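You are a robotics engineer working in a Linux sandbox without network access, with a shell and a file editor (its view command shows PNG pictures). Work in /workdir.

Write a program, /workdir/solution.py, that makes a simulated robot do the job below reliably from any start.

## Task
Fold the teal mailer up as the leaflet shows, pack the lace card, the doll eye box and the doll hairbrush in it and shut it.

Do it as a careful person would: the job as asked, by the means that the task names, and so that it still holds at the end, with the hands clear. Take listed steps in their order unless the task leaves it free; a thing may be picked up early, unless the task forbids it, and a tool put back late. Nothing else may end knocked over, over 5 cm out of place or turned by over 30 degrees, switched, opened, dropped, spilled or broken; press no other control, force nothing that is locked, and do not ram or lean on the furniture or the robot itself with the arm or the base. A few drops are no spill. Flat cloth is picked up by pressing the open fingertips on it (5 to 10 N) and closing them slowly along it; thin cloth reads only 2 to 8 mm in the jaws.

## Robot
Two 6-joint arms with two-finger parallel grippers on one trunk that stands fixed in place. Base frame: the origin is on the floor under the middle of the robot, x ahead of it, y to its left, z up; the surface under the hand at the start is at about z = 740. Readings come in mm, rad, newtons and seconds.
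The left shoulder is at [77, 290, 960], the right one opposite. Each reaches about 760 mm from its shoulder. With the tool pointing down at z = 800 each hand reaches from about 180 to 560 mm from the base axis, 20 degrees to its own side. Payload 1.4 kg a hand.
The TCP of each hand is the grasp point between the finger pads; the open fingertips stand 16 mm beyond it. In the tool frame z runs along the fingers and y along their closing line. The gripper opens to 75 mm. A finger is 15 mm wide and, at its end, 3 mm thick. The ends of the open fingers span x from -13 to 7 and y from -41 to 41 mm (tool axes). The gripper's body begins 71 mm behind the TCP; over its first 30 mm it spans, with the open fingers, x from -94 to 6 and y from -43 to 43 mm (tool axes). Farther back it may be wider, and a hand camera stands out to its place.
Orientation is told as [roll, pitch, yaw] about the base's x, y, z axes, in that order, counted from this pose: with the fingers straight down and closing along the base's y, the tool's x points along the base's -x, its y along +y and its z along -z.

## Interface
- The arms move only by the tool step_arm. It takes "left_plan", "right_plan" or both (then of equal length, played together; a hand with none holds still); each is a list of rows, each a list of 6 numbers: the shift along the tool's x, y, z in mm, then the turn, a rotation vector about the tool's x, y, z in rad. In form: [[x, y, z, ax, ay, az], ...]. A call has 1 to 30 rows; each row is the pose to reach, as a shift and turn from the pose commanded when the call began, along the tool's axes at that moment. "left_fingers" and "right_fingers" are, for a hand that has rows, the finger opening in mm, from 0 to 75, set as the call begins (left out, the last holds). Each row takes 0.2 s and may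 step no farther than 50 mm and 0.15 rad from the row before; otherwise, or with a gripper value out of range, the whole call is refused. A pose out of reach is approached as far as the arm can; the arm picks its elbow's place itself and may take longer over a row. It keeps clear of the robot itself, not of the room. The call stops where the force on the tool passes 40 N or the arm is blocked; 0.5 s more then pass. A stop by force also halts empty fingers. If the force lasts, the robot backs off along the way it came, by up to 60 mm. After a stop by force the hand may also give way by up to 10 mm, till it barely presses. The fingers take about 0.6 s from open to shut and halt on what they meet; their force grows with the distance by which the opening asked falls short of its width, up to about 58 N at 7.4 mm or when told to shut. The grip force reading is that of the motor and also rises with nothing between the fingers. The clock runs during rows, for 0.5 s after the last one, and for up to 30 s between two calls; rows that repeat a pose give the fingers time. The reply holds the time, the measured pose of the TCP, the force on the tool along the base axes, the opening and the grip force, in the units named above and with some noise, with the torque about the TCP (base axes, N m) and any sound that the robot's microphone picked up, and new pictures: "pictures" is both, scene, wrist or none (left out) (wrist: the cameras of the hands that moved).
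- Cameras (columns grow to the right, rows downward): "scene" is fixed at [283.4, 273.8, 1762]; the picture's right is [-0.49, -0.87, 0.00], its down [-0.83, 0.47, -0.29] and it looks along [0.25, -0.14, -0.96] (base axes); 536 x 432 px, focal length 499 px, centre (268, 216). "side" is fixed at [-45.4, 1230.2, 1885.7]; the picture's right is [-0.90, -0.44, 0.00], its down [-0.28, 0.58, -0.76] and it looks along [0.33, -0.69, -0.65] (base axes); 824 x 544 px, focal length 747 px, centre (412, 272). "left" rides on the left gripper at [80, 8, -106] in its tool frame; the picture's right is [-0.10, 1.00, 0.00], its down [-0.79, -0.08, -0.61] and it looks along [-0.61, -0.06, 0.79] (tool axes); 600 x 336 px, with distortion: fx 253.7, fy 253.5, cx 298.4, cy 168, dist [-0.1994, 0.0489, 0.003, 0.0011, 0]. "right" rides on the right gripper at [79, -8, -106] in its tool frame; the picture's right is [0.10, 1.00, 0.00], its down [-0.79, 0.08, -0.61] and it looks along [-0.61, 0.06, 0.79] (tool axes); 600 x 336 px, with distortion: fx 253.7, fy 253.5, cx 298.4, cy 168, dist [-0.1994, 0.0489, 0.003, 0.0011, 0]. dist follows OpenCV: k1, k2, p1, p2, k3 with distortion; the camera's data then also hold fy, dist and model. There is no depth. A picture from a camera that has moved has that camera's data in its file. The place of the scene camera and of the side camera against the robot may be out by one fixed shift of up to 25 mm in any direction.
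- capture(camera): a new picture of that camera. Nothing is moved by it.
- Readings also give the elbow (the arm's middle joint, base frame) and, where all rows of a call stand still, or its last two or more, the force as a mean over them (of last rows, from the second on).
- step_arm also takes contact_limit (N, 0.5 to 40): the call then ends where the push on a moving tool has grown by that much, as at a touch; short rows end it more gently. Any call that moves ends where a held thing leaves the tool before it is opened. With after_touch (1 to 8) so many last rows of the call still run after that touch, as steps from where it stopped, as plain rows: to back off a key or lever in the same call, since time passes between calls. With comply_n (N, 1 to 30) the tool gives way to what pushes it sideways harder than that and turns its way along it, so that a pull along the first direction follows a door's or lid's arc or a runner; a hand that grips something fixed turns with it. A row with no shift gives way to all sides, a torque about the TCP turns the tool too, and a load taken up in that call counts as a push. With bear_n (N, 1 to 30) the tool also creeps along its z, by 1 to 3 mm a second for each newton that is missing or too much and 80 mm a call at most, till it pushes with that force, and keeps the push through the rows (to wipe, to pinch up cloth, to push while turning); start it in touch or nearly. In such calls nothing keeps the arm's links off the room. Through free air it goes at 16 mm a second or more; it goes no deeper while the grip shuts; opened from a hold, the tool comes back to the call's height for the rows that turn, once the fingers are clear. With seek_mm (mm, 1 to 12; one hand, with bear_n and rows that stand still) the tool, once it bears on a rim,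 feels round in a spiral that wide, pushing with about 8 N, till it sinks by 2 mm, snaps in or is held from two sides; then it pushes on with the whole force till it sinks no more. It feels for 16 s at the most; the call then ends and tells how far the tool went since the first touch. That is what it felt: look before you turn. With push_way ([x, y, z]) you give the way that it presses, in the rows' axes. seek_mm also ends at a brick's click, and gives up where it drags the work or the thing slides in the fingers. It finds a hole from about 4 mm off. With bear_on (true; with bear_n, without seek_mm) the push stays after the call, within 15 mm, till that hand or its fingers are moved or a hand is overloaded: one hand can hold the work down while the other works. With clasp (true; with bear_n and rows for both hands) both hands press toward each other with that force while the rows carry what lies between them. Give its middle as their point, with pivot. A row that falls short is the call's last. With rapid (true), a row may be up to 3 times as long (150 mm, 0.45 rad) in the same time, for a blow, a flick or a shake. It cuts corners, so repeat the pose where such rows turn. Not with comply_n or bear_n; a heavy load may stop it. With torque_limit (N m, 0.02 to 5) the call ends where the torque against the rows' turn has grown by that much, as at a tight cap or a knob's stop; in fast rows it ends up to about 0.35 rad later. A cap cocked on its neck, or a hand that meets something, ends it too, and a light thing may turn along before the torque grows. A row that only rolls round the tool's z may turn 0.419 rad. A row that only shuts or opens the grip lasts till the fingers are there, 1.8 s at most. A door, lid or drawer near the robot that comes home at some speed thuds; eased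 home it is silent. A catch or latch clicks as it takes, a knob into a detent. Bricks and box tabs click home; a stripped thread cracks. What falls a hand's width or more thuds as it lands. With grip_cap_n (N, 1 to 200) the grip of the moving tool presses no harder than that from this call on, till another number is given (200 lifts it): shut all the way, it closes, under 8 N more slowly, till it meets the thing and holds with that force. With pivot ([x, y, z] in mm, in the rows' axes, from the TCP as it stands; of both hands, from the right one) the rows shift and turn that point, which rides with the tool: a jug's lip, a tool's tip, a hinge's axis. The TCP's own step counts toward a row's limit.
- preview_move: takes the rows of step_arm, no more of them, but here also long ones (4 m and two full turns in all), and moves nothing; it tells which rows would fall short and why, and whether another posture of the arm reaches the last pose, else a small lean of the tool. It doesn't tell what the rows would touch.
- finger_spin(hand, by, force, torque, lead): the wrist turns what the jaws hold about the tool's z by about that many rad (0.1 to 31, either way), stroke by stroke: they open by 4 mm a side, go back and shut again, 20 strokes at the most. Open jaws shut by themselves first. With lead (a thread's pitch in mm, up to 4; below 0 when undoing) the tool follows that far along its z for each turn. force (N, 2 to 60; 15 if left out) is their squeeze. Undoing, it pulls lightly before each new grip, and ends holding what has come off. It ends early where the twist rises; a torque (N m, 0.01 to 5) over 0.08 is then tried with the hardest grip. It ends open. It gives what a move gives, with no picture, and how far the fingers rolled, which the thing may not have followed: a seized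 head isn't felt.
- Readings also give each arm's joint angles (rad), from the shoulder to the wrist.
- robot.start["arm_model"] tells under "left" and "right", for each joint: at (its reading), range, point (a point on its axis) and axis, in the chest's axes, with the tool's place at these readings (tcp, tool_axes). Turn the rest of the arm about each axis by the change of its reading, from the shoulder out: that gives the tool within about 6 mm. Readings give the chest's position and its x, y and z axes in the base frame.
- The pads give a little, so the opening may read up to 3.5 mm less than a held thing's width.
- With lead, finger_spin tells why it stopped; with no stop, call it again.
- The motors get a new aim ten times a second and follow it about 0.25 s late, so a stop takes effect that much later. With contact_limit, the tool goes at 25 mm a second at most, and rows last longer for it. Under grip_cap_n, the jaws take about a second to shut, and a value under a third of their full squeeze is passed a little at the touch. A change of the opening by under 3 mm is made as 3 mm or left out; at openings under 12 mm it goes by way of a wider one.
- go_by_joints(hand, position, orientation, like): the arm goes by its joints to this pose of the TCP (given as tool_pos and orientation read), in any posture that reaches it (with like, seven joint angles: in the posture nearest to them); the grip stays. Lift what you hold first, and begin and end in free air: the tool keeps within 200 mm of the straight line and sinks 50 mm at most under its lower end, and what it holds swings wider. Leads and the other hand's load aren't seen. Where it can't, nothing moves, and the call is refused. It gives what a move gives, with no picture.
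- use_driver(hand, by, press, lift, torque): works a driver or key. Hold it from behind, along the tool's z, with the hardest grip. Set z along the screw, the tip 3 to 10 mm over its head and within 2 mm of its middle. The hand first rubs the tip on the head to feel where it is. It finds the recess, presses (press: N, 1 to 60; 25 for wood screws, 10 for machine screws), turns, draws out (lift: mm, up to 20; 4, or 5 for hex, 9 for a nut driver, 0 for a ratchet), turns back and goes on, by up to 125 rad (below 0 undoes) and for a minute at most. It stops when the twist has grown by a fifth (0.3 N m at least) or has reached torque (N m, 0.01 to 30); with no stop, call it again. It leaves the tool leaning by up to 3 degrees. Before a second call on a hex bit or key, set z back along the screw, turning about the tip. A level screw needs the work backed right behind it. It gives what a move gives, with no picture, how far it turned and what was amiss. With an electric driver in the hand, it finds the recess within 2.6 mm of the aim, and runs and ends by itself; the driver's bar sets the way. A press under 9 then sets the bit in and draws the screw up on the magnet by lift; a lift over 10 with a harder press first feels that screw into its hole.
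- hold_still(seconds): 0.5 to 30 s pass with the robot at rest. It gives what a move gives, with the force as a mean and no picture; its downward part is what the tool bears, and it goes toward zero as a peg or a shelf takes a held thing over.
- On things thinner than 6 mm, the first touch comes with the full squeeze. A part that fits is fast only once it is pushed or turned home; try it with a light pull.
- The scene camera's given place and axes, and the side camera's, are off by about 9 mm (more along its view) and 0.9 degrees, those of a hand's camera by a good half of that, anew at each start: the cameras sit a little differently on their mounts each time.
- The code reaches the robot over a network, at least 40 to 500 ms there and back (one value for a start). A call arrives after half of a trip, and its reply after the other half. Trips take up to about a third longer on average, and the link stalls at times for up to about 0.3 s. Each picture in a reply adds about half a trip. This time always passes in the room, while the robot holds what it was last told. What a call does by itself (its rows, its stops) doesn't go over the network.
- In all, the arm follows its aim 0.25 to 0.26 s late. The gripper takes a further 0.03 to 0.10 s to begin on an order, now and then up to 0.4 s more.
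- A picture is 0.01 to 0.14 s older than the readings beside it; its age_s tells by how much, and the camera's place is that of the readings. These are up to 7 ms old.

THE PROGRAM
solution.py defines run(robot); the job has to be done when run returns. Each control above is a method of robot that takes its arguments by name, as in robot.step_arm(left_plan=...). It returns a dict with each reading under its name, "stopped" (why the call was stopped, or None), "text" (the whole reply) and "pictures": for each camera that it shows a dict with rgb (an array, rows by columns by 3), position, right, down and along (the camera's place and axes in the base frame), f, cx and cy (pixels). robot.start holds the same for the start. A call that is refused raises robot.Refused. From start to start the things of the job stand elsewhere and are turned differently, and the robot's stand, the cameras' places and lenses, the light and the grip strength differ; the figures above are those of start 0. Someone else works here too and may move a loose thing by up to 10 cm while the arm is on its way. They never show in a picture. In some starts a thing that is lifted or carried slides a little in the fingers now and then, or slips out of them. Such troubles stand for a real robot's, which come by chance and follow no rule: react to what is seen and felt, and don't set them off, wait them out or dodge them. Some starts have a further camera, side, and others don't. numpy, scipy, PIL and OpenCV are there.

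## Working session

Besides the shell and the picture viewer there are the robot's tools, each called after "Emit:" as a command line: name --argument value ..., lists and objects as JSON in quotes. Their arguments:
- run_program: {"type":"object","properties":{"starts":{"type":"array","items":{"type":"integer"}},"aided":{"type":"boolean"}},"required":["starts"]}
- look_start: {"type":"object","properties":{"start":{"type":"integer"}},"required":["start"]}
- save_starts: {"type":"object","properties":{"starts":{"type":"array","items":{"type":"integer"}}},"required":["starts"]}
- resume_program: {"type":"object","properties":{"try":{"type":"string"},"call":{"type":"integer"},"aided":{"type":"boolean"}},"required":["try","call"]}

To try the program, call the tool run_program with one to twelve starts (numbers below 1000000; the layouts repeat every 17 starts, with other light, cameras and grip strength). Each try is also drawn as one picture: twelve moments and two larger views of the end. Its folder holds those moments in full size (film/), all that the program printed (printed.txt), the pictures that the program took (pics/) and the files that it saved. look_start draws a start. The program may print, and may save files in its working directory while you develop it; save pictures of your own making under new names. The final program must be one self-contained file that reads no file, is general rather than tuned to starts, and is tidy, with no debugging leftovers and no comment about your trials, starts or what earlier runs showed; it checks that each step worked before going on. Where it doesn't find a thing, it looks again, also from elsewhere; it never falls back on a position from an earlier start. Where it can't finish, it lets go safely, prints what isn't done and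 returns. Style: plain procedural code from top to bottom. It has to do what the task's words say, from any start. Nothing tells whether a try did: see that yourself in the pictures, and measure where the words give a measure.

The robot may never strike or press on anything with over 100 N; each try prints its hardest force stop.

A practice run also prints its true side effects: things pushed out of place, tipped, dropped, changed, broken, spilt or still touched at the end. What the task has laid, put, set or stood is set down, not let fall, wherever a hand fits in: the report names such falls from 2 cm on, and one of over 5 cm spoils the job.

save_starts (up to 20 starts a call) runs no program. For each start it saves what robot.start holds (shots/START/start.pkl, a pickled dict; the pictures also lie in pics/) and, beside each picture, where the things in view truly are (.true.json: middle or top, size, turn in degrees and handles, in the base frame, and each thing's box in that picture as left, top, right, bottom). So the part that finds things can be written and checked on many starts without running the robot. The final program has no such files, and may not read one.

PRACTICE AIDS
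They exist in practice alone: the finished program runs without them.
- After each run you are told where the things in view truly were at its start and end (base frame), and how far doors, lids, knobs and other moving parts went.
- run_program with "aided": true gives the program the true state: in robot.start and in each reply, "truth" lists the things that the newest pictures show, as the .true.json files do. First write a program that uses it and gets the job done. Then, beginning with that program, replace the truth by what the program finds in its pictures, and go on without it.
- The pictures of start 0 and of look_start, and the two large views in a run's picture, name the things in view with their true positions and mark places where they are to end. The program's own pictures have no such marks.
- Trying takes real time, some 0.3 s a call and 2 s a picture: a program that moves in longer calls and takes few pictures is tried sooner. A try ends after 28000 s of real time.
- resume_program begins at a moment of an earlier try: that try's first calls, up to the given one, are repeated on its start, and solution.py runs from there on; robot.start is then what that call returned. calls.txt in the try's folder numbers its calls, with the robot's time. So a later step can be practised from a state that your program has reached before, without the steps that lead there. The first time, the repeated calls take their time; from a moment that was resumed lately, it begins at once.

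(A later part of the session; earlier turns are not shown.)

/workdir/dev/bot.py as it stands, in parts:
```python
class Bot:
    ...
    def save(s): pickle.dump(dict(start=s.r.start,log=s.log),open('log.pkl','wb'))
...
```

View /workdir/tmp/a.png

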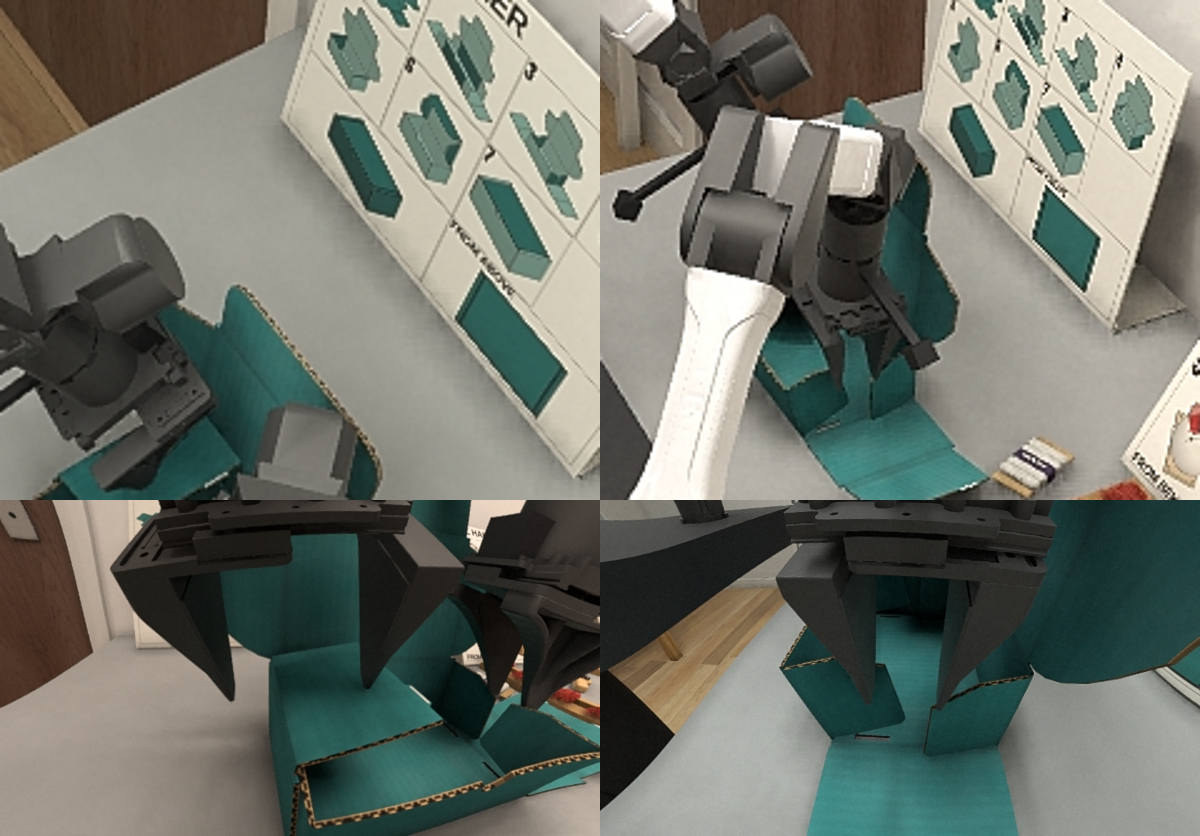

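```bash
cd /workdir && ls runs/122_start1004/pics | grep png | tr '\n' ' ' | cut -c1-3000; sed -n 560,600p runs/122_start1004/calls.txt | tr '\n' ';'; cat src/d_vision2.py
```

```text
000_left.png 000_right.png 000_scene.png 000_side.png 006_scene.png 010_left.png 015_left.png 020_left.png 025_left.png 030_left.png 035_left.png 040_left.png 045_left.png 050_left.png 055_left.png 060_left.png 065_left.png 071_right.png 076_right.png 081_right.png 086_right.png 091_right.png 096_right.png 100_right.png 105_right.png 110_right.png 114_right.png 119_right.png 124_right.png 126_scene.png 127_scene.png 130_right.png 134_right.png 137_right.png 139_right.png 158_left.png 159_right.png 160_scene.png 165_right.png 167_right.png 190_left.png 191_right.png 192_scene.png 196_right.png 199_right.png 225_left.png 226_right.png 227_scene.png 231_right.png 234_left.png 238_right.png 249_left.png 250_right.png 251_scene.png 253_left.png 257_right.png 267_left.png 268_right.png 269_scene.png 271_left.png 287_left.png 288_right.png 289_scene.png 291_left.png 307_left.png 308_right.png 309_scene.png 311_left.png 328_left.png 329_right.png 330_scene.png 332_left.png 349_left.png 350_right.png 351_scene.png 354_right.png 388_left.png 389_right.png 390_scene.png 392_right.png 429_left.png 430_right.png 431_scene.png 434_left.png 438_right.png 448_left.png 449_right.png 450_scene.png 452_right.png 468_left.png 469_right.png 470_scene.png 473_left.png 477_right.png 487_left.png 488_right.png 489_scene.png 491_right.png 524_left.png 525_right.png 526_scene.png 528_left.png 551_left.png 552_right.png 553_scene.png 555_left.png 580_left.png 581_right.png 582_scene.png 584_right.png 606_left.png 607_right.png 608_scene.png 610_right.png 633_left.png 634_right.png 635_scene.png 639_left.png 640_right.png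 641_scene.png 643_right.png 667_right.png 668_scene.png 769_left.png 770_right.png 771_scene.png 775_left.png 776_right.png 777_scene.png 781_left.png 782_right.png 783_scene.png 787_left.png 788_right.png 789_scene.png 793_left.png 794_right.png 795_scene.png 799_left.png 800_right.png 801_scene.png 805_left.png 806_right.png 807_scene.png 811_left.png 812_right.png 813_scene.png 817_left.png 818_right.png 819_scene.png 823_left.png 824_right.png 825_scene.png 829_left.png 830_right.png 831_scene.png 835_left.png 836_right.png 837_scene.png 841_left.png 842_right.png 843_scene.png 847_left.png 848_right.png 849_scene.png 853_left.png 854_right.png 855_scene.png 859_left.png 860_right.png 861_scene.png 865_left.png 866_right.png 867_scene.png 871_left.png 872_right.png 873_scene.png 877_left.png 878_right.png 879_scene.png 883_left.png 884_right.png 885_scene.png 889_left.png 890_right.png 891_scene.png 895_left.png 896_right.png 897_scene.png 901_left.png 902_right.png 903_scene.png 907_left.png 908_right.png 909_scene.png 913_left.png 914_right.png 915_scene.png 919_left.png 920_right.png 921_scene.png 925_left.png 926_right.png 927_scene.png 931_left.png 932_right.png 933_scene.png 937_left.png 938_right.png 939_scene.png 
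560 1182.7 s step_arm;561 1188.7 s step_arm;562 1191.2 s step_arm;563 1192.5 s step_arm;564 1193.8 s step_arm;565 1195.1 s step_arm;566 1196.6 s step_arm;567 1198.3 s step_arm;568 1200.0 s step_arm;569 1201.7 s step_arm;570 1203.0 s step_arm;571 1204.3 s step_arm;572 1205.6 s step_arm;573 1206.9 s step_arm;574 1208.0 s step_arm;575 1211.4 s step_arm;576 1214.3 s step_arm;577 1221.4 s step_arm;578 1224.7 s step_arm;579 1229.0 s step_arm;580 1230.4 s hold_still;581 1230.8 s capture;582 1231.3 s capture;583 1231.9 s capture;584 1234.4 s step_arm;585 1236.1 s step_arm;586 1237.5 s hold_still;587 1237.9 s capture;588 1238.5 s capture;589 1239.1 s capture;590 1244.3 s step_arm;591 1244.7 s capture;592 1246.6 s step_arm;593 1249.5 s step_arm;594 1255.5 s step_arm;595 1258.2 s step_arm;596 1259.5 s step_arm;597 1261.0 s step_arm;598 1262.5 s step_arm;599 1264.0 s step_arm;600 1265.7 s step_arm;# ---------------------------------------------------------------- following the mailer

VIEW_SPREAD = {True: vec(0.6, 0.6, 0.6, 0.002, 0.002, 0.002), False: vec(1.5, 1.5, 1.5, 0.0015, 0.0015, 0.0015)}


def fit_mailer(views, shift, folds, reaches):
    """Fits the mailer's place (off by about shift mm) and these folds (name: degrees of doubt) to its silhouette."""
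    names, count = list(folds), 3 + len(folds)
    guess = np.r_[S.mailer.place, [S.mailer.angles[n] for n in names], np.zeros(6 * len(views))]
    spread = np.r_[shift, shift, shift / 150, list(folds.values()), np.ravel([VIEW_SPREAD[v.name in HANDS] for v in views])]

    def shaped(x):
        return SimpleNamespace(place=x[:3], angles={**S.mailer.angles, **dict(zip(names, x[3:count]))})

    x = guess.copy()
    for reach in reaches:
        rims = [find_rims(v, v.camera @ nudge(x[count + 6 * i:][:6]), shaped(x), reach) for i, v in enumerate(views)]
        for _ in range(3):
            steps = spread * 1e-3
            poses = [vec(list(panel_poses(shaped(x + np.eye(len(x))[k] * steps[k] * (k < count))).values())) for k in range(count + 1)]
            normal, slope = np.diag(spread ** -2.0), (x - guess) / spread ** 2
            for i, (view, edges) in enumerate(zip(views, rims)):
                own = np.arange(6) + count + 6 * i
                r, camera_part = jacobian(lambda y: rim_misses(view, view.camera @ nudge(y), poses[-1], edges), x[own], steps[own])
                camera = view.camera @ nudge(x[own])
                Jm = np.column_stack([(rim_misses(view, camera, poses[k], edges) - r) / steps[k] for k in range(count)] + [camera_part])
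                weights, used = edges.trust / (1 + (r / (reach / 7)) ** 2) / (reach / 3) ** 2, np.r_[:count, own]
                normal[np.ix_(used, used)] += Jm.T @ (Jm * weights[:, None])
                slope[used] += Jm.T @ (weights * r)
            x = x - np.linalg.solve(normal, slope)
    S.mailer = shaped(x)
    return [view.camera @ nudge(x[count + 6 * i:][:6]) for i, view in enumerate(views)]


def rim_counts(views, cameras, mailer, names, reach=1.5):
    """For each panel, how many of its rim points are seen where the model has them, and how many should be."""
    among = np.isin(RIM_PANEL, [list(PANELS).index(name) for name in names])
    rims = [find_rims(view, camera, mailer, reach, among) for view, camera in zip(views, cameras)]
    return [sum(np.bincount(getattr(r, part), minlength=len(PANELS)) for r in rims) for part in ("panel", "expected")]


def side_angles(side, outer, bend):
    """The folds of a side whose two upper creases are bent by so much in all and left to themselves."""
    top = np.interp(bend, (20, 60, 115, 180), (0, 8, 39, 90))
    return {f"{side} outer": outer, f"{side} top": top, f"{side} inner": bend - top}


def scan_fold(views, cameras, name):
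    """Sets a fold to the angle, of all that it may have, that the pictures bear out best; an outer wall or the lid with what hangs on it.

    An upright side is taken to be latched only where its tabs have been heard to click.
    """
    def support(angles):
        found, expected = rim_counts(views, cameras, refolded(angles), carried_by(name), 2.5)
        weights = [1 if panel in angles else 0.5 for panel in PANELS]
        return weights @ (found - 0.4 * expected) - 0.03 * max([abs(angles[n] - S.mailer.angles[n]) for n in angles])

    if "outer" in name:
        side = name.split()[0]
        choices = [side_angles(side, outer, bend) for outer in range(0, 76, 5) for bend in range(15, 136, 8)]
        choices.append(side_angles(side, 90, 180 if S.clicks else 138))
    elif name == "lid":
        choices = [{name: lid, "tuck": tuck} for lid in range(0, 64, 3) for tuck in (50, 62, 74)]
        choices += [{name: lid, "tuck": np.interp(lid, (60, 75, 90), (104, 100, 88))} for lid in range(58, 92, 3)]
    else:
        choices = [{name: angle} for angle in range(0, 126, 3 if name == "back" else 5)]
    S.mailer = refolded(max([{n: S.mailer.angles[n] for n in choices[0]}] + choices, key=support))


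def read_mailer(views, changed, shift=10):
    """Finds the mailer's place and folds in pictures, where some may have changed by much. Tells the share that fits."""
    loose = [n for name in changed for n in (carried_by(name) if "outer" in name else [name])]
    folds = {name: 10 if name in loose else 2.5 if angle > 3 else 0.4 for name, angle in S.mailer.angles.items()}
    cameras = fit_mailer(views, shift, folds, (22, 14, 8, 4))
    for name in FOLDS:
        if name in changed:
            scan_fold(views, cameras, name)
    cameras = fit_mailer(views, 3, {name: min(doubt, 4) for name, doubt in folds.items()}, (5, 3, 3))
    found, expected = rim_counts(views, cameras, S.mailer, PANELS)
    return found.sum() / max(expected.sum(), 80)
```

```bash
cd /workdir && cat src/d_vision.py src/c_mailer.py
```

```text
# ---------------------------------------------------------------- seeing

# A finger's edges as its camera sees them (tool frame, y from the finger's inner face).
FINGER_CORNERS = vec([[7.22, 2.24, 8.31], [7.24, 7.37, -20.41], [7.68, 21.58, -48.43],
                      [8.73, -0.86, 12.37], [-4.54, -1.52, 10.53], [-45.29, 0.97, -34.16]])


def project(picture, camera, points):
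    local = (np.asarray(points, float) - camera[:3, 3]) @ camera[:3, :3]
    depth = np.maximum(local[..., 2], 1e-3)
    x, y = np.clip(local[..., 0] / depth, -9, 9), np.clip(local[..., 1] / depth, -9, 9)
    if "dist" in picture:
        k1, k2, p1, p2, k3 = picture["dist"]
        r = x * x + y * y
        grow = 1 + r * (k1 + r * (k2 + r * k3))
        x, y = x * grow + 2 * p1 * x * y + p2 * (r + 2 * x * x), y * grow + p1 * (r + 2 * y * y) + 2 * p2 * x * y
    return np.stack([picture["f"] * x + picture["cx"], picture.get("fy", picture["f"]) * y + picture["cy"]], -1)


def take_view(name):
    """A new picture, with what is known of its camera's place and of where the arms hide things."""
    view = SimpleNamespace(name=name, picture=call("capture", camera=name)["pictures"][name])
    if name in HANDS:
        arm = S.arms[name]
        view.q, view.way, view.opening = arm.q.copy(), arm.way.copy(), S.reply[name + "_grip_width"]
        view.torques = weight_torques(arm, arm.q)
        view.camera = true_pose(name) @ true_mount(arm)
    else:
        view.camera = S.fixed_cameras.setdefault(name, camera_pose(view.picture))
    return develop(view, [arm_balls(hand, arm.q, S.reply[hand + "_grip_width"]) for hand, arm in S.arms.items()])


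def develop(view, arms):
    rgb = view.picture["rgb"].astype(np.float32)
    view.teal, view.bright = (rgb[..., 1] + rgb[..., 2]) / 2 - rgb[..., 0], rgb[..., 1]
    view.tint, view.free = view.teal / (view.bright + 12), np.ones(rgb.shape[:2], np.float32)
    for middles, radii in arms:
        local = apply(inverse(view.camera), middles)
        seen = (unit(local)[:, 2] > 0.47) & (local[:, 2] > radii + 20)
        sizes = view.picture["f"] * (radii[seen] + (3.5 if view.name in HANDS else 12)) / local[seen, 2]
        for pixel, size in zip(project(view.picture, view.camera, middles[seen]), sizes):
            cv2.circle(view.free, pixel.round().astype(int).tolist(), int(size), 0, -1)
    return view


def sample(image, pixels, outside=0.0):
    return map_coordinates(image, [pixels[..., 1], pixels[..., 0]], order=1, cval=outside)


def from_above(view, image, corner, size, z=TABLE, pitch=2.0):
    """An image of the view laid on a level plane; its rows run along x and its columns along y from the corner."""
    x, y = np.meshgrid(*[corner[i] + np.arange(0, size[i], pitch) for i in (0, 1)], indexing="ij")
    pixels = project(view.picture, view.camera, np.stack([x, y, np.full_like(x, z)], -1)).astype(np.float32)
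    return cv2.remap(image, pixels[..., 0], pixels[..., 1], cv2.INTER_LINEAR)


def profiles(image, pixels, normals, reach):
    offsets = np.arange(-reach - 5, reach + 5.01, 0.5)
    return offsets, sample(image, pixels[:, None] + offsets[None, :, None] * normals[:, None], np.nan)


def step_place(offsets, values, best):
    """The middle of the fall in each profile around its sample number best + 10."""
    falls, rows, near = np.nan_to_num(values[:, :-2] - values[:, 2:]), np.arange(len(best)), np.arange(-4, 5)
    weights = np.clip(falls[rows[:, None], best[:, None] + 9 + near], 0, None)
    weights = np.clip(weights - 0.3 * weights.max(1, keepdims=True), 0, None)
    return offsets[best + 10] + 0.5 * (weights @ near) / (weights.sum(1) + 1e-9)


def picture_normals(view, camera, points, tangents, outward):
    pixels = project(view.picture, camera, points)
    along = unit(project(view.picture, camera, points + 0.3 * tangents) - pixels)
    normals = np.c_[along[:, 1], -along[:, 0]]
    return pixels, normals * np.sign(((project(view.picture, camera, points + 0.3 * outward) - pixels) * normals).sum(1))[:, None]


def find_rims(view, camera, mailer, reach, among=True):
    """Where the mailer's silhouette and cut edges lie in a picture, within reach pixels of where the model has them."""
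    poses, eye, chosen = panel_poses(mailer), camera[:3, 3], np.flatnonzero(np.ones(len(RIM_PANEL), bool) & among)
    stack = vec(list(poses.values()))[RIM_PANEL[chosen]]
    R, origin = stack[:, :3, :3], stack[:, :3, 3]
    flat = RIM_POINT[chosen] + UP * CARD * (((eye - origin) * R[:, :, 2]).sum(1) > CARD / 2)[:, None]
    points, outward = np.einsum("nij,nj->ni", R, flat) + origin, np.einsum("nij,nj->ni", R, RIM_NORMAL[chosen])
    tangents, sight = np.cross(outward, R[:, :, 2]), points - eye
    across = unit(np.cross(tangents, sight))
    across *= np.sign((across * outward).sum(1))[:, None]
    pixel = np.linalg.norm(sight, axis=1, keepdims=True) / view.picture["f"]
    pixels, normals = picture_normals(view, camera, points, tangents, outward)
    shares = ray_hits(poses, eye, np.vstack([points - 0.3 * outward, points + across * pixel, points + 3.5 * across * pixel]))
    nearest = shares.min(1).reshape(3, -1)
    keep = (nearest[0] > 0.985) & (unit(sight) @ camera[:3, 2] > 0.47) & (sample(view.free, pixels + 2 * normals) > 0.9)
    outline = np.isinf(nearest[1:]).all(0) & (abs((unit(sight) * R[:, :, 2]).sum(1)) > 0.12)
    cut = RIM_CUT[chosen] & (CARD * abs((across * R[:, :, 2]).sum(1)) > 1.1 * pixel[:, 0]) & ((sight * outward).sum(1) < 0)
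    keep &= outline | (cut & (nearest[2] > 1.03))
    pixels, normals, outline = pixels[keep], normals[keep], outline[keep, None]
    offsets, teal = profiles(view.teal, pixels, normals, reach)
    tint, bright = [np.nan_to_num(profiles(image, pixels, normals, reach)[1]) for image in (view.tint, view.bright)]
    fall = np.nan_to_num(teal[:, :-4] - teal[:, 4:], nan=-1)[:, 8:-8]
    inner, near, far = tint[:, 5:-15], tint[:, 12:-8], tint[:, 20:]
    fall[~np.where(outline, (bright[:, 20:] > 45) & (far < 0.45 * inner), near < 0.72 * inner) | (inner < 0.19)] = -1
    best = (fall / (1 + (offsets[10:-10] / (2 * reach)) ** 2)).argmax(1)
    found = fall[np.arange(len(best)), best] > np.where(outline[:, 0], 8, 6)
    seen, panels = pixels + step_place(offsets, teal, best)[:, None] * normals, RIM_PANEL[chosen][keep]
    return SimpleNamespace(panel=panels[found], flat=flat[keep][found], seen=seen[found], normals=normals[found], expected=panels,
                           trust=np.where(outline[found, 0], 1, 0.4))


def rim_misses(view, camera, poses, rims):
    stack = poses[rims.panel]
    points = np.einsum("nij,nj->ni", stack[:, :3, :3], rims.flat) + stack[:, :3, 3]
    return ((project(view.picture, camera, points) - rims.seen) * rims.normals).sum(1)


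def fit_pose(pose, find, misses, spread, reaches):
    """Refines a camera's pose by edges; gives it with the information (inverse covariance) that the edges hold."""
    x, information, good = np.zeros(6), np.zeros((6, 6)), 0
    for reach in reaches:
        edges = find(pose @ nudge(x), reach)
        if len(edges.seen) < 12:
            return pose, np.zeros((6, 6)), 0
        for _ in range(4):
            r, Jm = jacobian(lambda y: misses(pose @ nudge(y), edges), x, spread * 1e-3)
            weights = 1 / (1 + (r / (reach / 7)) ** 2) / (reach / 4) ** 2
            information = Jm.T @ (Jm * weights[:, None])
            x = x - np.linalg.solve(information + np.diag(spread ** -2.0), Jm.T @ (weights * r) + x / spread ** 2)
        good = int((abs(r) < 0.6).sum())
    return pose @ nudge(x), information, good


def locate_camera(view, mailer, spread, reaches):
    poses = vec(list(panel_poses(mailer).values()))
    return fit_pose(view.camera, lambda camera, reach: find_rims(view, camera, mailer, reach),
                    lambda camera, rims: rim_misses(view, camera, poses, rims), spread, reaches)


def find_fingers(view, mount, reach):
    """Where the fingers' edges lie in a hand's picture, within reach pixels of where this mount has them."""
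    lines = [(0, 1, 8, (0, 1, 0)), (1, 2, 8, (0, 1, 0)), (0, 3, 1, (0, 0, 1))]
    if view.opening > 20:
        lines += [(3, 4, 3, (0, -1, 0)), (4, 5, 8, (0, -1, 0))]
    rows = []
    for a, b, count, outward in lines:
        along = FINGER_CORNERS[b] - FINGER_CORNERS[a]
        for t in np.linspace(0, 1, count + 2)[1:-1]:
            rows += [vec([FINGER_CORNERS[a] + t * along + (0, view.opening / 2, 0), unit(along), outward]) * (1, s, 1) for s in (-1, 1)]
    points, tangents, outward = vec(rows).transpose(1, 0, 2)
    pixels, normals = picture_normals(view, mount, points, tangents, outward)
    offsets, bright = profiles(view.bright, pixels, normals, reach)
    level = np.log(np.nan_to_num(bright) + 25)
    rise = np.where(bright[:, 6:-14] < 75, (level[:, 4:] - level[:, :-4])[:, 8:-8], 0)
    best = rise.argmax(1)
    found = rise[np.arange(len(best)), best] > 0.3
    seen = pixels + step_place(offsets, -bright, best)[:, None] * normals
    return SimpleNamespace(points=points[found], seen=seen[found], normals=normals[found])


def locate_mount(view):
    arm = S.arms[view.name]
    return fit_pose(true_mount(arm), lambda mount, reach: find_fingers(view, mount, reach),
                    lambda mount, e: ((project(view.picture, mount, e.points) - e.seen) * e.normals).sum(1),
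                    ARM_SPREAD[24:], (20, 12, 6, 3, 3))


def search_mailer(view, yaws):
    """The place (x, y, yaw) at which the mailer, folded as it is, best covers the teal in a view, and the share covered."""
    corner, size, pitch, eye = vec(-250, -900), (1500, 1800), 5.0, view.camera[:3, 3]
    score = from_above(view, np.where(view.tint > 0.25, 1, -0.15).astype(np.float32) * view.free, corner, size, pitch=pitch)
    best = -np.inf, None
    for yaw in yaws:
        shape, place = np.zeros((161, 161), np.float32), S.mailer.place[:2]
        for name, pose in panel_poses(SimpleNamespace(place=(*place, yaw), angles=S.mailer.angles)).items():
            rays = apply(pose, np.pad(PANELS[name].outline, ((0, 0), (0, 1)))) - eye
            cells = ((eye + rays * (TABLE - eye[2]) / rays[:, 2:])[:, :2] - place) / pitch + 80
            cv2.fillPoly(shape, [np.round(cells[:, ::-1]).astype(np.int32)], 1.0)
        rim = cv2.dilate(shape, np.ones((9, 9))) - shape
        _, value, _, (column, row) = cv2.minMaxLoc(cv2.matchTemplate(score, shape - rim, cv2.TM_CCORR) / shape.sum())
        if value > best[0]:
            best = value, vec(*(corner + pitch * (vec(row, column) + 80)), yaw)
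    return best[1], best[0]


# ---------------------------------------------------------------- calibrating

STAND_SPREAD = vec(6, 6, 15, 0.02, 0.02, 0.01)
FIXED_SPREAD = vec(18, 18, 25, 0.016, 0.016, 0.016)
POSE_NOISE = vec(0.3, 0.3, 0.3, 0.0012, 0.0012, 0.0012)


def whitener(information, noise):
    """A matrix that scales a pose's miss to unit spread, given the edges' information and the model's own noise."""
    covariance = np.linalg.inv(information + np.diag((300 * noise) ** -2.0)) + np.diag(noise ** 2)
    return np.linalg.cholesky(np.linalg.inv(covariance)).T


def add_sighting(view, wide):
    """Keeps where a hand's camera stood against the flat blank and against its own fingers."""
    spread = vec(12, 12, 12, 0.04, 0.04, 0.04) if wide else vec(5, 5, 5, 0.015, 0.015, 0.015)
    camera, information, good = locate_camera(view, S.mailer, spread, (36, 24, 14, 8, 4, 3, 3) if wide else (16, 8, 4, 3, 3))
    mount, mount_information, mount_good = locate_mount(view)
    if good < 60:
        return False
    S.sightings.append(SimpleNamespace(
        hand=view.name, q=view.q, way=view.way, torques=view.torques,
        camera=inverse(on_table(*S.mailer.place)) @ camera, white=whitener(information, POSE_NOISE),
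        mount=mount, mount_white=whitener(mount_information * (mount_good > 20), 5 * POSE_NOISE)))
    return True


def calibrate():
    """Fits both arms' errors, the stand's and the blank's place to all sightings so far. Tells how many of each hand agree."""
    def misses(x, sighting):
        arm = S.arms[sighting.hand]
        errors, stand, place = x[:30], x[30:36], x[36:]
        mount = arm.mount @ nudge(errors[24:])
        tool = base_pose(arm, errors, stand) @ forward(arm, link_angles(errors, sighting.q, sighting.way, sighting.torques))[0]
        return np.r_[sighting.white @ twist_of(inverse(on_table(*place) @ sighting.camera) @ tool @ mount),
                     sighting.mount_white @ twist_of(inverse(sighting.mount) @ mount)]

    x = np.r_[S.arms["left"].errors, S.arms["right"].errors, S.stand, S.mailer.place]
    guess = np.r_[ARM_GUESS, ARM_GUESS, np.zeros(6), S.mailer.place]
    spread = np.r_[ARM_SPREAD, ARM_SPREAD, STAND_SPREAD, 40, 40, 0.2]
    for _ in range(3):
        normal, slope, agreeing = np.diag(spread ** -2.0), (x - guess) / spread ** 2, dict.fromkeys(HANDS, 0)
        for sighting in S.sightings:
            used = np.r_[30 * HANDS.index(sighting.hand) + np.arange(30), 60:69]
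            r, Jm = jacobian(lambda y: misses(y, sighting), x[used], spread[used] * 1e-3)
            weights = np.repeat([1 / (1 + (part ** 2).sum() / 40) for part in (r[:6], r[6:])], 6)
            normal[np.ix_(used, used)] += Jm.T @ (Jm * weights[:, None])
            slope[used] += Jm.T @ (weights * r)
            agreeing[sighting.hand] += np.linalg.norm(r[:6]) < 9
        x = x - np.linalg.solve(normal, slope)
    S.arms["left"].errors, S.arms["right"].errors, S.stand, S.mailer.place = np.split(x, (30, 60, 66))
    return agreeing


# ---------------------------------------------------------------- the mailer's model
# The mailer's frame lies on the table under the middle of its floor: u runs to the lid, v to the left.

CARD = 2.8
WALL = 73.0
SIDES = {"left": 1, "right": -1}


def make_panels():
    """Each panel as it lies in the flat blank: its parent, a point on its crease, its way from there, its outline."""
    def both(half):
        return half + [(u, -v) for u, v in half[::-1]]

    ear = [(62.8, 94.5), (131.7, 94.5), (129.5, 127), (115.8, 151.5), (68, 151.5), (63.5, 149)]
    rows = [("floor", None, (0, 0), (1, 0), both([(-61.5, 98), (61.5, 98)])),
            ("front", "floor", (-61.5, 0), (-1, 0), both([(-61.5, 94.5), (-133.8, 94.5), (-133.8, 11), (-127, 8), (-123, 2)])),
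            ("back", "floor", (61.5, 0), (1, 0), both([(61.5, 94.5), (134.5, 94.5)])),
            ("lid", "back", (134.5, 0), (1, 0), both([(134.5, 87), (253, 87)])),
            ("tuck", "lid", (253, 0), (1, 0), both([(253, 81.8), (300.4, 81.6), (312.5, 76.1), (318.8, 64.2)]))]
    sided = [("front ear", "front", 94.5, [(-u, v) for u, v in ear]), ("back ear", "back", 94.5, ear),
             ("wing", "lid", 87, [(135.5, 87), (246, 87), (223.7, 149.9), (186.8, 149.9), (169.8, 138.1), (153.1, 123.1), (142, 107.4)]),
             ("outer", "floor", 98, [(-62.3, 98), (62.3, 98), (62.3, 171), (-62.3, 171)]),
             ("top", "{} outer", 171, [(-58.5, 171), (58.5, 171), (58.2, 178), (-58.2, 178)]),
             ("inner", "{} top", 178, [(-58.2, 178), (58.2, 178), (55.2, 248.2), (-55.2, 248.2)])]
    for side, s in SIDES.items():
        rows += [(f"{side} {name}", parent.format(side), (0, s * crease), (0, s), [(u, s * v) for u, v in outline])
                 for name, parent, crease, outline in sided]
    panels = {}
    for name, parent, crease, way, outline in rows:
        outline = vec(outline)
        if cv2.contourArea(outline.astype(np.float32), True) < 0:
            outline = outline[::-1]
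        panels[name] = SimpleNamespace(parent=parent, crease=vec(*crease, CARD / 2), axis=np.cross([*way, 0], UP), outline=outline)
    return panels


PANELS = make_panels()
FOLDS = list(PANELS)[1:]


def make_mailer(x, y, yaw):
    return SimpleNamespace(place=vec(x, y, yaw), angles=dict.fromkeys(FOLDS, 0.0))


def panel_poses(mailer):
    """For each panel, the pose that takes its points in the flat blank to the world. Angles are in degrees."""
    poses = {"floor": on_table(*mailer.place)}
    for name in FOLDS:
        panel = PANELS[name]
        R = turn(panel.axis * np.radians(mailer.angles[name]))
        poses[name] = poses[panel.parent] @ frame(R, panel.crease - R @ panel.crease)
    return poses


def inside(outline, points):
    a, b = outline, np.roll(outline, -1, 0)
    x, y = points[:, :1], points[:, 1:2]
    crossing = (a[:, 1] > y) != (b[:, 1] > y)
    return (crossing & (x < a[:, 0] + (y - a[:, 1]) * (b[:, 0] - a[:, 0]) / (b[:, 1] - a[:, 1] + 1e-12))).sum(1) % 2 == 1


def make_rims():
    """Points along the panels' outlines: (panel's number, place, outward normal, whether the card is cut there)."""
    rows = []
    for number, panel in enumerate(PANELS.values()):
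        for a, b in zip(panel.outline, np.roll(panel.outline, -1, 0)):
            length, (du, dv) = np.linalg.norm(b - a), unit(b - a)
            if length > 10:
                rows += [(number, *(a + (b - a) * t / length), 0, dv, -du, 0) for t in np.linspace(3, length - 3, int(length / 5))]
    rows = vec(rows)
    joined = sum(inside(panel.outline, rows[:, 1:3] + 0.3 * rows[:, 4:6]) for panel in PANELS.values())
    return rows[:, 0].astype(int), rows[:, 1:4], rows[:, 4:7], joined == 0


RIM_PANEL, RIM_POINT, RIM_NORMAL, RIM_CUT = make_rims()


def carried_by(name):
    """A panel and all that hang on it."""
    return [name] + [n for child in FOLDS if PANELS[child].parent == name for n in carried_by(child)]


def refolded(angles, mailer=None):
    mailer = mailer or S.mailer
    return SimpleNamespace(place=mailer.place, angles={**mailer.angles, **angles})


def ray_hits(poses, eye, points):
    """For rays from the eye through the points: the share of the way at which each meets each panel (else inf)."""
    shares = np.full((len(points), len(PANELS)), np.inf)
    for number, (name, panel) in enumerate(PANELS.items()):
        back = inverse(poses[name])
        e, p = apply(back, eye), apply(back, points)
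        face = CARD if e[2] > CARD / 2 else 0.0
        share = (e[2] - face) / (e[2] - p[:, 2] + 1e-12)
        hit = (share > 0) & inside(panel.outline, e + share[:, None] * (p - e))
        shares[hit, number] = share[hit]
    return shares
```

```bash
cd /workdir && python3 -c "
from PIL import Image
d='runs/122_start1004/pics/'
a=Image.open(d+'667_right.png').rotate(180).crop((150,60,450,300)).resize((600,480),Image.BICUBIC)
b=Image.open('runs/124_start1004/pics/701_right.png').rotate(180).crop((150,60,450,300)).resize((600,480),Image.BICUBIC)
c=Image.open(d+'640_right.png').rotate(180); e=Image.open(d+'639_left.png').rotate(180)
o=Image.new('RGB',(1200,816)); o.paste(a,(0,0)); o.paste(b,(600,0)); o.paste(c,(0,480)); o.paste(e,(600,480)); o.save('tmp/a.png')"; cat dev/tr.py; ls -d runs/11[3-9]* runs/12* | tr '\n' ' '
```

```text
# tr.py run lo hi names... : true place and angles call by call
exec(open('/workdir/dev/off.py').read())
L=load(sys.argv[1]); lo,hi=int(sys.argv[2]),int(sys.argv[3]); names=[a.replace('_',' ') for a in sys.argv[4:]]
I=lambda x:' '.join('%d'%round(v) for v in x)
for e in L['log']:
    if lo<=e['n']<=hi and e['name']!='capture':
        T={tname(t['name'].replace('teal mailer ','')):t for t in e['r'].get('truth',[])}; m=T.get('teal mailer'); r=e['r']
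        print(e['n'],*[f"{h[0]} {I(apply(e['true'][h],TIP)-(0,0,740))} w{r[h+'_grip_width']:.0f} F{I(r[h+'_contact_force'])} |" for h in HANDS],(I(m['centre'])+' y%d'%(m['yaw']+90)+(' t%s'%m['tilt'] if m.get('tilt') else '')) if m else '-',*[f"{k}={T[k].get('now',0):.0f}" if 'now' in T[k] else f"{k}={I(T[k]['centre'])}" for k in names if k in T],'CLICK'*r['text'].count('click'))
runs/113_start152 runs/114_start152 runs/115_start152 runs/116_start152 runs/117_start142 runs/118_start154 runs/118_start155 runs/118_start156 runs/118_start157 runs/118_start158 runs/118_start159 runs/118_start160 runs/118_start161 runs/118_start162 runs/118_start163 runs/118_start164 runs/118_start165 runs/119_start162 runs/120_start162 runs/121_start162 runs/122_start1000 runs/122_start1001 runs/122_start1002 runs/122_start1003 runs/122_start1004 runs/122_start1005 runs/122_start1006 runs/122_start1007 runs/122_start1008 runs/122_start1009 runs/122_start1010 runs/122_start1011 runs/123_start1004 runs/124_start1004 
```

View /workdir/tmp/a.png

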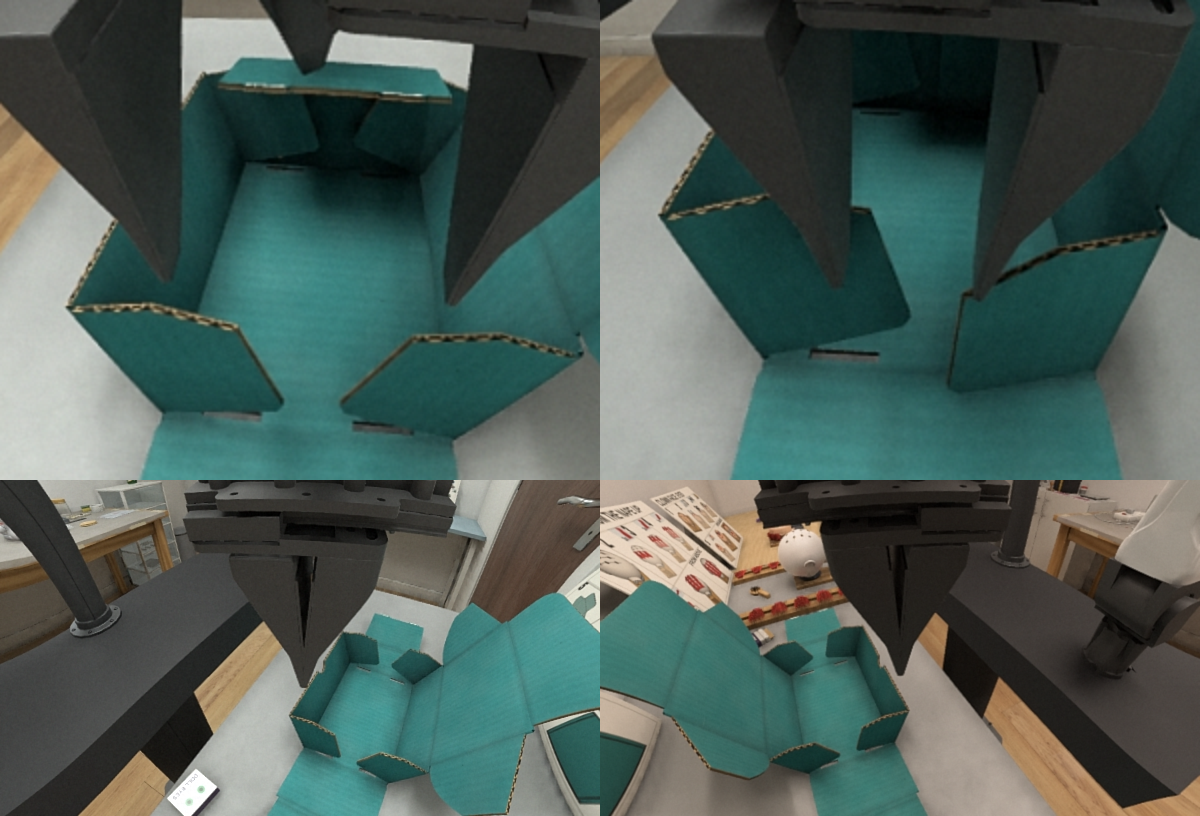

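```bash
cd /workdir && grep -h "chk" runs/11[3-8]*/out.txt runs/123*/out.txt | cut -c1-120; cat dev/off.py | head -60; cat dev/util.py | head -60
```

```text
  chk shift -1 -8 0.1 | 79 80 81 93 -> 77 77 82 89 true 76 77 83 89 off 5 3
  chk shift -1 2 0.0 | 72 64 84 84 -> 71 64 85 85 true 71 64 85 85 off -1 2
  chk shift 0 -0 -0.1 | 69 66 83 87 -> 69 66 84 84 true 68 66 84 84 off -12 1
  chk shift 1 1 -0.1 | 75 69 87 89 -> 75 70 88 86 true 74 70 89 87 off 5 -0
  chk shift -0 0 0.0 | 72 69 83 84 -> 72 69 84 83 true 71 69 85 84 off -1 -2
  chk shift 2 -0 -0.1 | 67 67 88 84 -> 66 67 86 82 true 66 67 86 83 off -3 4
  chk shift -0 0 -0.1 | 72 67 82 83 -> 72 67 83 85 true 71 67 84 84 off -8 -1
  chk shift 1 1 -0.1 | 75 71 87 90 -> 74 71 87 87 true 73 71 88 87 off -13 1
  chk shift 0 -0 -0.0 | 74 71 86 86 -> 73 71 86 87 true 72 71 87 87 off -3 6
  chk shift 0 0 -0.1 | 70 65 85 81 -> 70 65 86 81 true 69 65 86 81 off -15 7
  chk shift 0 -0 -0.1 | 70 66 84 83 -> 69 66 85 84 true 68 66 85 84 off 0 -0
  chk shift -0 0 -0.1 | 73 72 87 89 -> 73 73 88 85 true 73 72 88 86 off -5 3
  chk shift 1 -0 -0.2 | 71 69 88 84 -> 71 69 86 83 true 70 69 87 83 off -8 -0
  chk shift 0 1 0.1 | 74 71 86 86 -> 74 71 87 87 true 73 71 87 87 off 2 -0
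# offline access to the program's code
import sys; sys.path.insert(0,'/workdir/dev')
from util import rundir,load,wr,grid,proj,rect
import pickle,glob,copy,time
for _f in sorted(glob.glob('/workdir/src/*.py')): exec(compile(open(_f).read(),_f,'exec'))
np.set_printoptions(precision=1, suppress=True, linewidth=200)
FINGERTIP = HAND_BALLS[:, 2] > -10; S.caution=0; S.aside=np.zeros(3); S.dropped=set()
def nominal():
    d=pickle.load(open('/workdir/shots/0/start.pkl','rb'))
    S.stand=np.zeros(6); S.arms={h:make_arm(d,h) for h in HANDS}; S.obstacles=[]; S.reply=d; S.things={}
    for h in HANDS: S.arms[h].q=posture(h,PARKED[h]); S.arms[h].goal=PARKED[h]
def check(hand,pose,opening,angles=None,label='',skip=(),mate=None):
    """prints reach margin and clearances of a pose"""
    if angles: S.mailer.angles.update(angles)
    arm=S.arms[hand]; q=posture(hand,pose)
    if q is None: print(label,'UNREACHABLE',pose[:3,3],pose[:3,2]*10); return None
    arm.q=q; arm.opening=opening; m,r=arm_balls(hand,q,opening); n=len(HAND_BALLS); body=np.r_[~FINGERTIP,np.ones(len(r)-n,bool)]
    g=panel_gaps(vec(list(panel_poses(S.mailer).values())),m[body],r[body]).min(1); names=list(PANELS)
    o=[i for i in np.argsort(g) if names[i] not in skip][:2]
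    mm,mr=arm_balls(other(hand),S.arms[other(hand)].q,S.arms[other(hand)].opening)
    mg=np.minimum(q-arm.limits[:,0],arm.limits[:,1]-q)
    print(label,'q',np.degrees(q).round().astype(int),'lim %d'%np.degrees(mg.min()),'table %d'%(m[body,2]-r[body]-TABLE).min(),'plat %d'%box_gaps(PLATFORM,m[:-3],r[:-3]).min(),'mate %d'%(cdist(m,mm)-r[:,None]-mr).min(),' '.join('%s %d'%(names[i],g[i]) for i in o),'ymin %d'%(m[:n+3,1]-r[:n+3]).min() if hand=='right' else '')
    return q
def held(name,angles,point,pointing,side):
    m=SimpleNamespace(place=S.mailer.place,angles={**S.mailer.angles,**angles})
    return panel_poses(m)[name]@frame(attitude(vec(pointing),vec(side)),point)
def stats(hand,pose,opening):
    arm=S.arms[hand]; q=posture(hand,pose)
    if q is None: return None
    m,r=arm_balls(hand,q,opening); n=len(HAND_BALLS); body=np.r_[HAND_BALLS[:,2]<-35,np.ones(len(r)-n,bool)]
    return np.degrees(np.minimum(q-arm.limits[:,0],arm.limits[:,1]-q).min()),(m[body,2]-r[body]-TABLE).min(),box_gaps(PLATFORM,m[:-3],r[:-3]).min()
def search(LB,spots,idx,n=3,hand='right',heads=range(30,121,15),leans=(25,38,50,57)):
  for u,v in spots:
    res=[]
    for hd in heads:
     for lean in leans:
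      for c in range(0,360,30):
        pose=resting(aimed(hd,lean,c),spot(u,v,CARD)); st=stats(hand,pose,0)
        if st is None or st[0]<15 or st[1]<12 or st[2]<35: continue
        m,r=arm_balls(hand,posture(hand,pose),0); keep=np.r_[~FINGERTIP,np.ones(len(r)-len(FINGERTIP),bool)]
        g=min(panel_gaps(P,m[keep],r[keep])[idx].min() for P,_ in LB); g2=min((cdist(m,lm)-r[:,None]-lr).min() for _,(lm,lr) in LB)
        res.append((int(min(g,g2-5)),u,v,hd,lean,c,np.round(st),int(g),int(g2)))
    res.sort(key=lambda r:-r[0]); [print(r) for r in res[:n]]
def shot(hand,pose,op=0): return (vec(list(panel_poses(S.mailer).values())),arm_balls(hand,posture(hand,pose),op))
def gaps(shots,skip={}):
    """shots: list of (angles, {hand:(pose,opening)}); returns dict of worst gaps"""
    out={}
    def put(k,v): out[k]=min(out.get(k,999),v)
    names=list(PANELS)
    for ang,hands in shots:
        P=vec(list(panel_poses(SimpleNamespace(place=S.mailer.place,angles={**S.mailer.angles,**ang})).values())); B={}
        G={}
        for h,(pose,op,*push) in hands.items():
            arm=S.arms[h]; key=(h,pose.tobytes(),op)
            if key not in CACHE:
                q=posture(h,pose); CACHE[key]=None if q is None else (q,arm_balls(h,q,op))
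                if q is not None: arm.q=q
            if CACHE[key] is None: put(h+' reach',-99); continue
            q,(m,r)=CACHE[key]; B[h]=(m,r); n=len(HAND_BALLS); aim=q
            if push:
import sys; sys.path.insert(0,'/workdir/dev')
from kin import *
import glob
def rundir(n):
    a=str(n).split('.')
    return sorted(glob.glob(f'/workdir/runs/{int(a[0]):03d}_start'+(a[1] if len(a)>1 else '*')))[0]
def load(n):
    d=rundir(n)
    return pickle.load(open(d+'/log.pkl','rb'))
def proj(p,C,X):
    Y=(np.asarray(X,float)-C[:3,3])@C[:3,:3]; z=np.maximum(Y[...,2],1e-3); x=Y[...,0]/z; y=Y[...,1]/z
    if 'dist' in p:
        k1,k2,p1,p2,k3=p['dist']; r=x*x+y*y; f=1+r*(k1+r*(k2+r*k3))
        x,y=x*f+2*p1*x*y+p2*(r+2*x*x),y*f+p1*(r+2*y*y)+2*p2*x*y
    return np.stack([p['f']*x+p['cx'],p.get('fy',p['f'])*y+p['cy']],-1)
def rect(p,C,B,ur=(-160,350),vr=(-270,270),s=2,z=0):
    u,v=np.meshgrid(np.arange(ur[1],ur[0],-1/s),np.arange(vr[1],vr[0],-1/s),indexing='ij')
    X=np.stack([u,v,u*0+z],-1)@B[:3,:3].T+B[:3,3]
    m=proj(p,C,X).astype(np.float32)
    return cv2.remap(p['rgb'],m[...,0],m[...,1],cv2.INTER_CUBIC)
def wr(n,im): cv2.imwrite('/workdir/tmp/'+n+'.png',np.ascontiguousarray(im[...,::-1]))
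def grid(ims,c):
    h=max(i.shape[0] for i in ims); w=max(i.shape[1] for i in ims)
    ims=[np.pad(i,((0,h-i.shape[0]),(0,w-i.shape[1]),(0,0))) for i in ims]
    while len(ims)%c: ims.append(ims[0]*0)
    return np.vstack([np.hstack(ims[i:i+c]) for i in range(0,len(ims),c)])
def crops(run,ns,cols=2,side=(280,200,560,400),scene=(220,100,500,300),size=(560,400),g=.7):
    ims=[]
    for v in load(run)['views']:
        if v.n in ns:
            im=v.picture['rgb']
            if v.name in('left','right'): im=im[::-1,::-1][:,65:535]
            else: x0,y0,x1,y1=side if v.name=='side' else scene; im=im[y0:y1,x0:x1]
            im=cv2.resize(im,size,interpolation=cv2.INTER_CUBIC); im=(255*(im/255)**g).astype(np.uint8); cv2.putText(im,f'{v.n} {v.name}',(3,14),0,.5,(255,255,0),1); ims.append(im)
    wr('a',grid(ims,cols))
```

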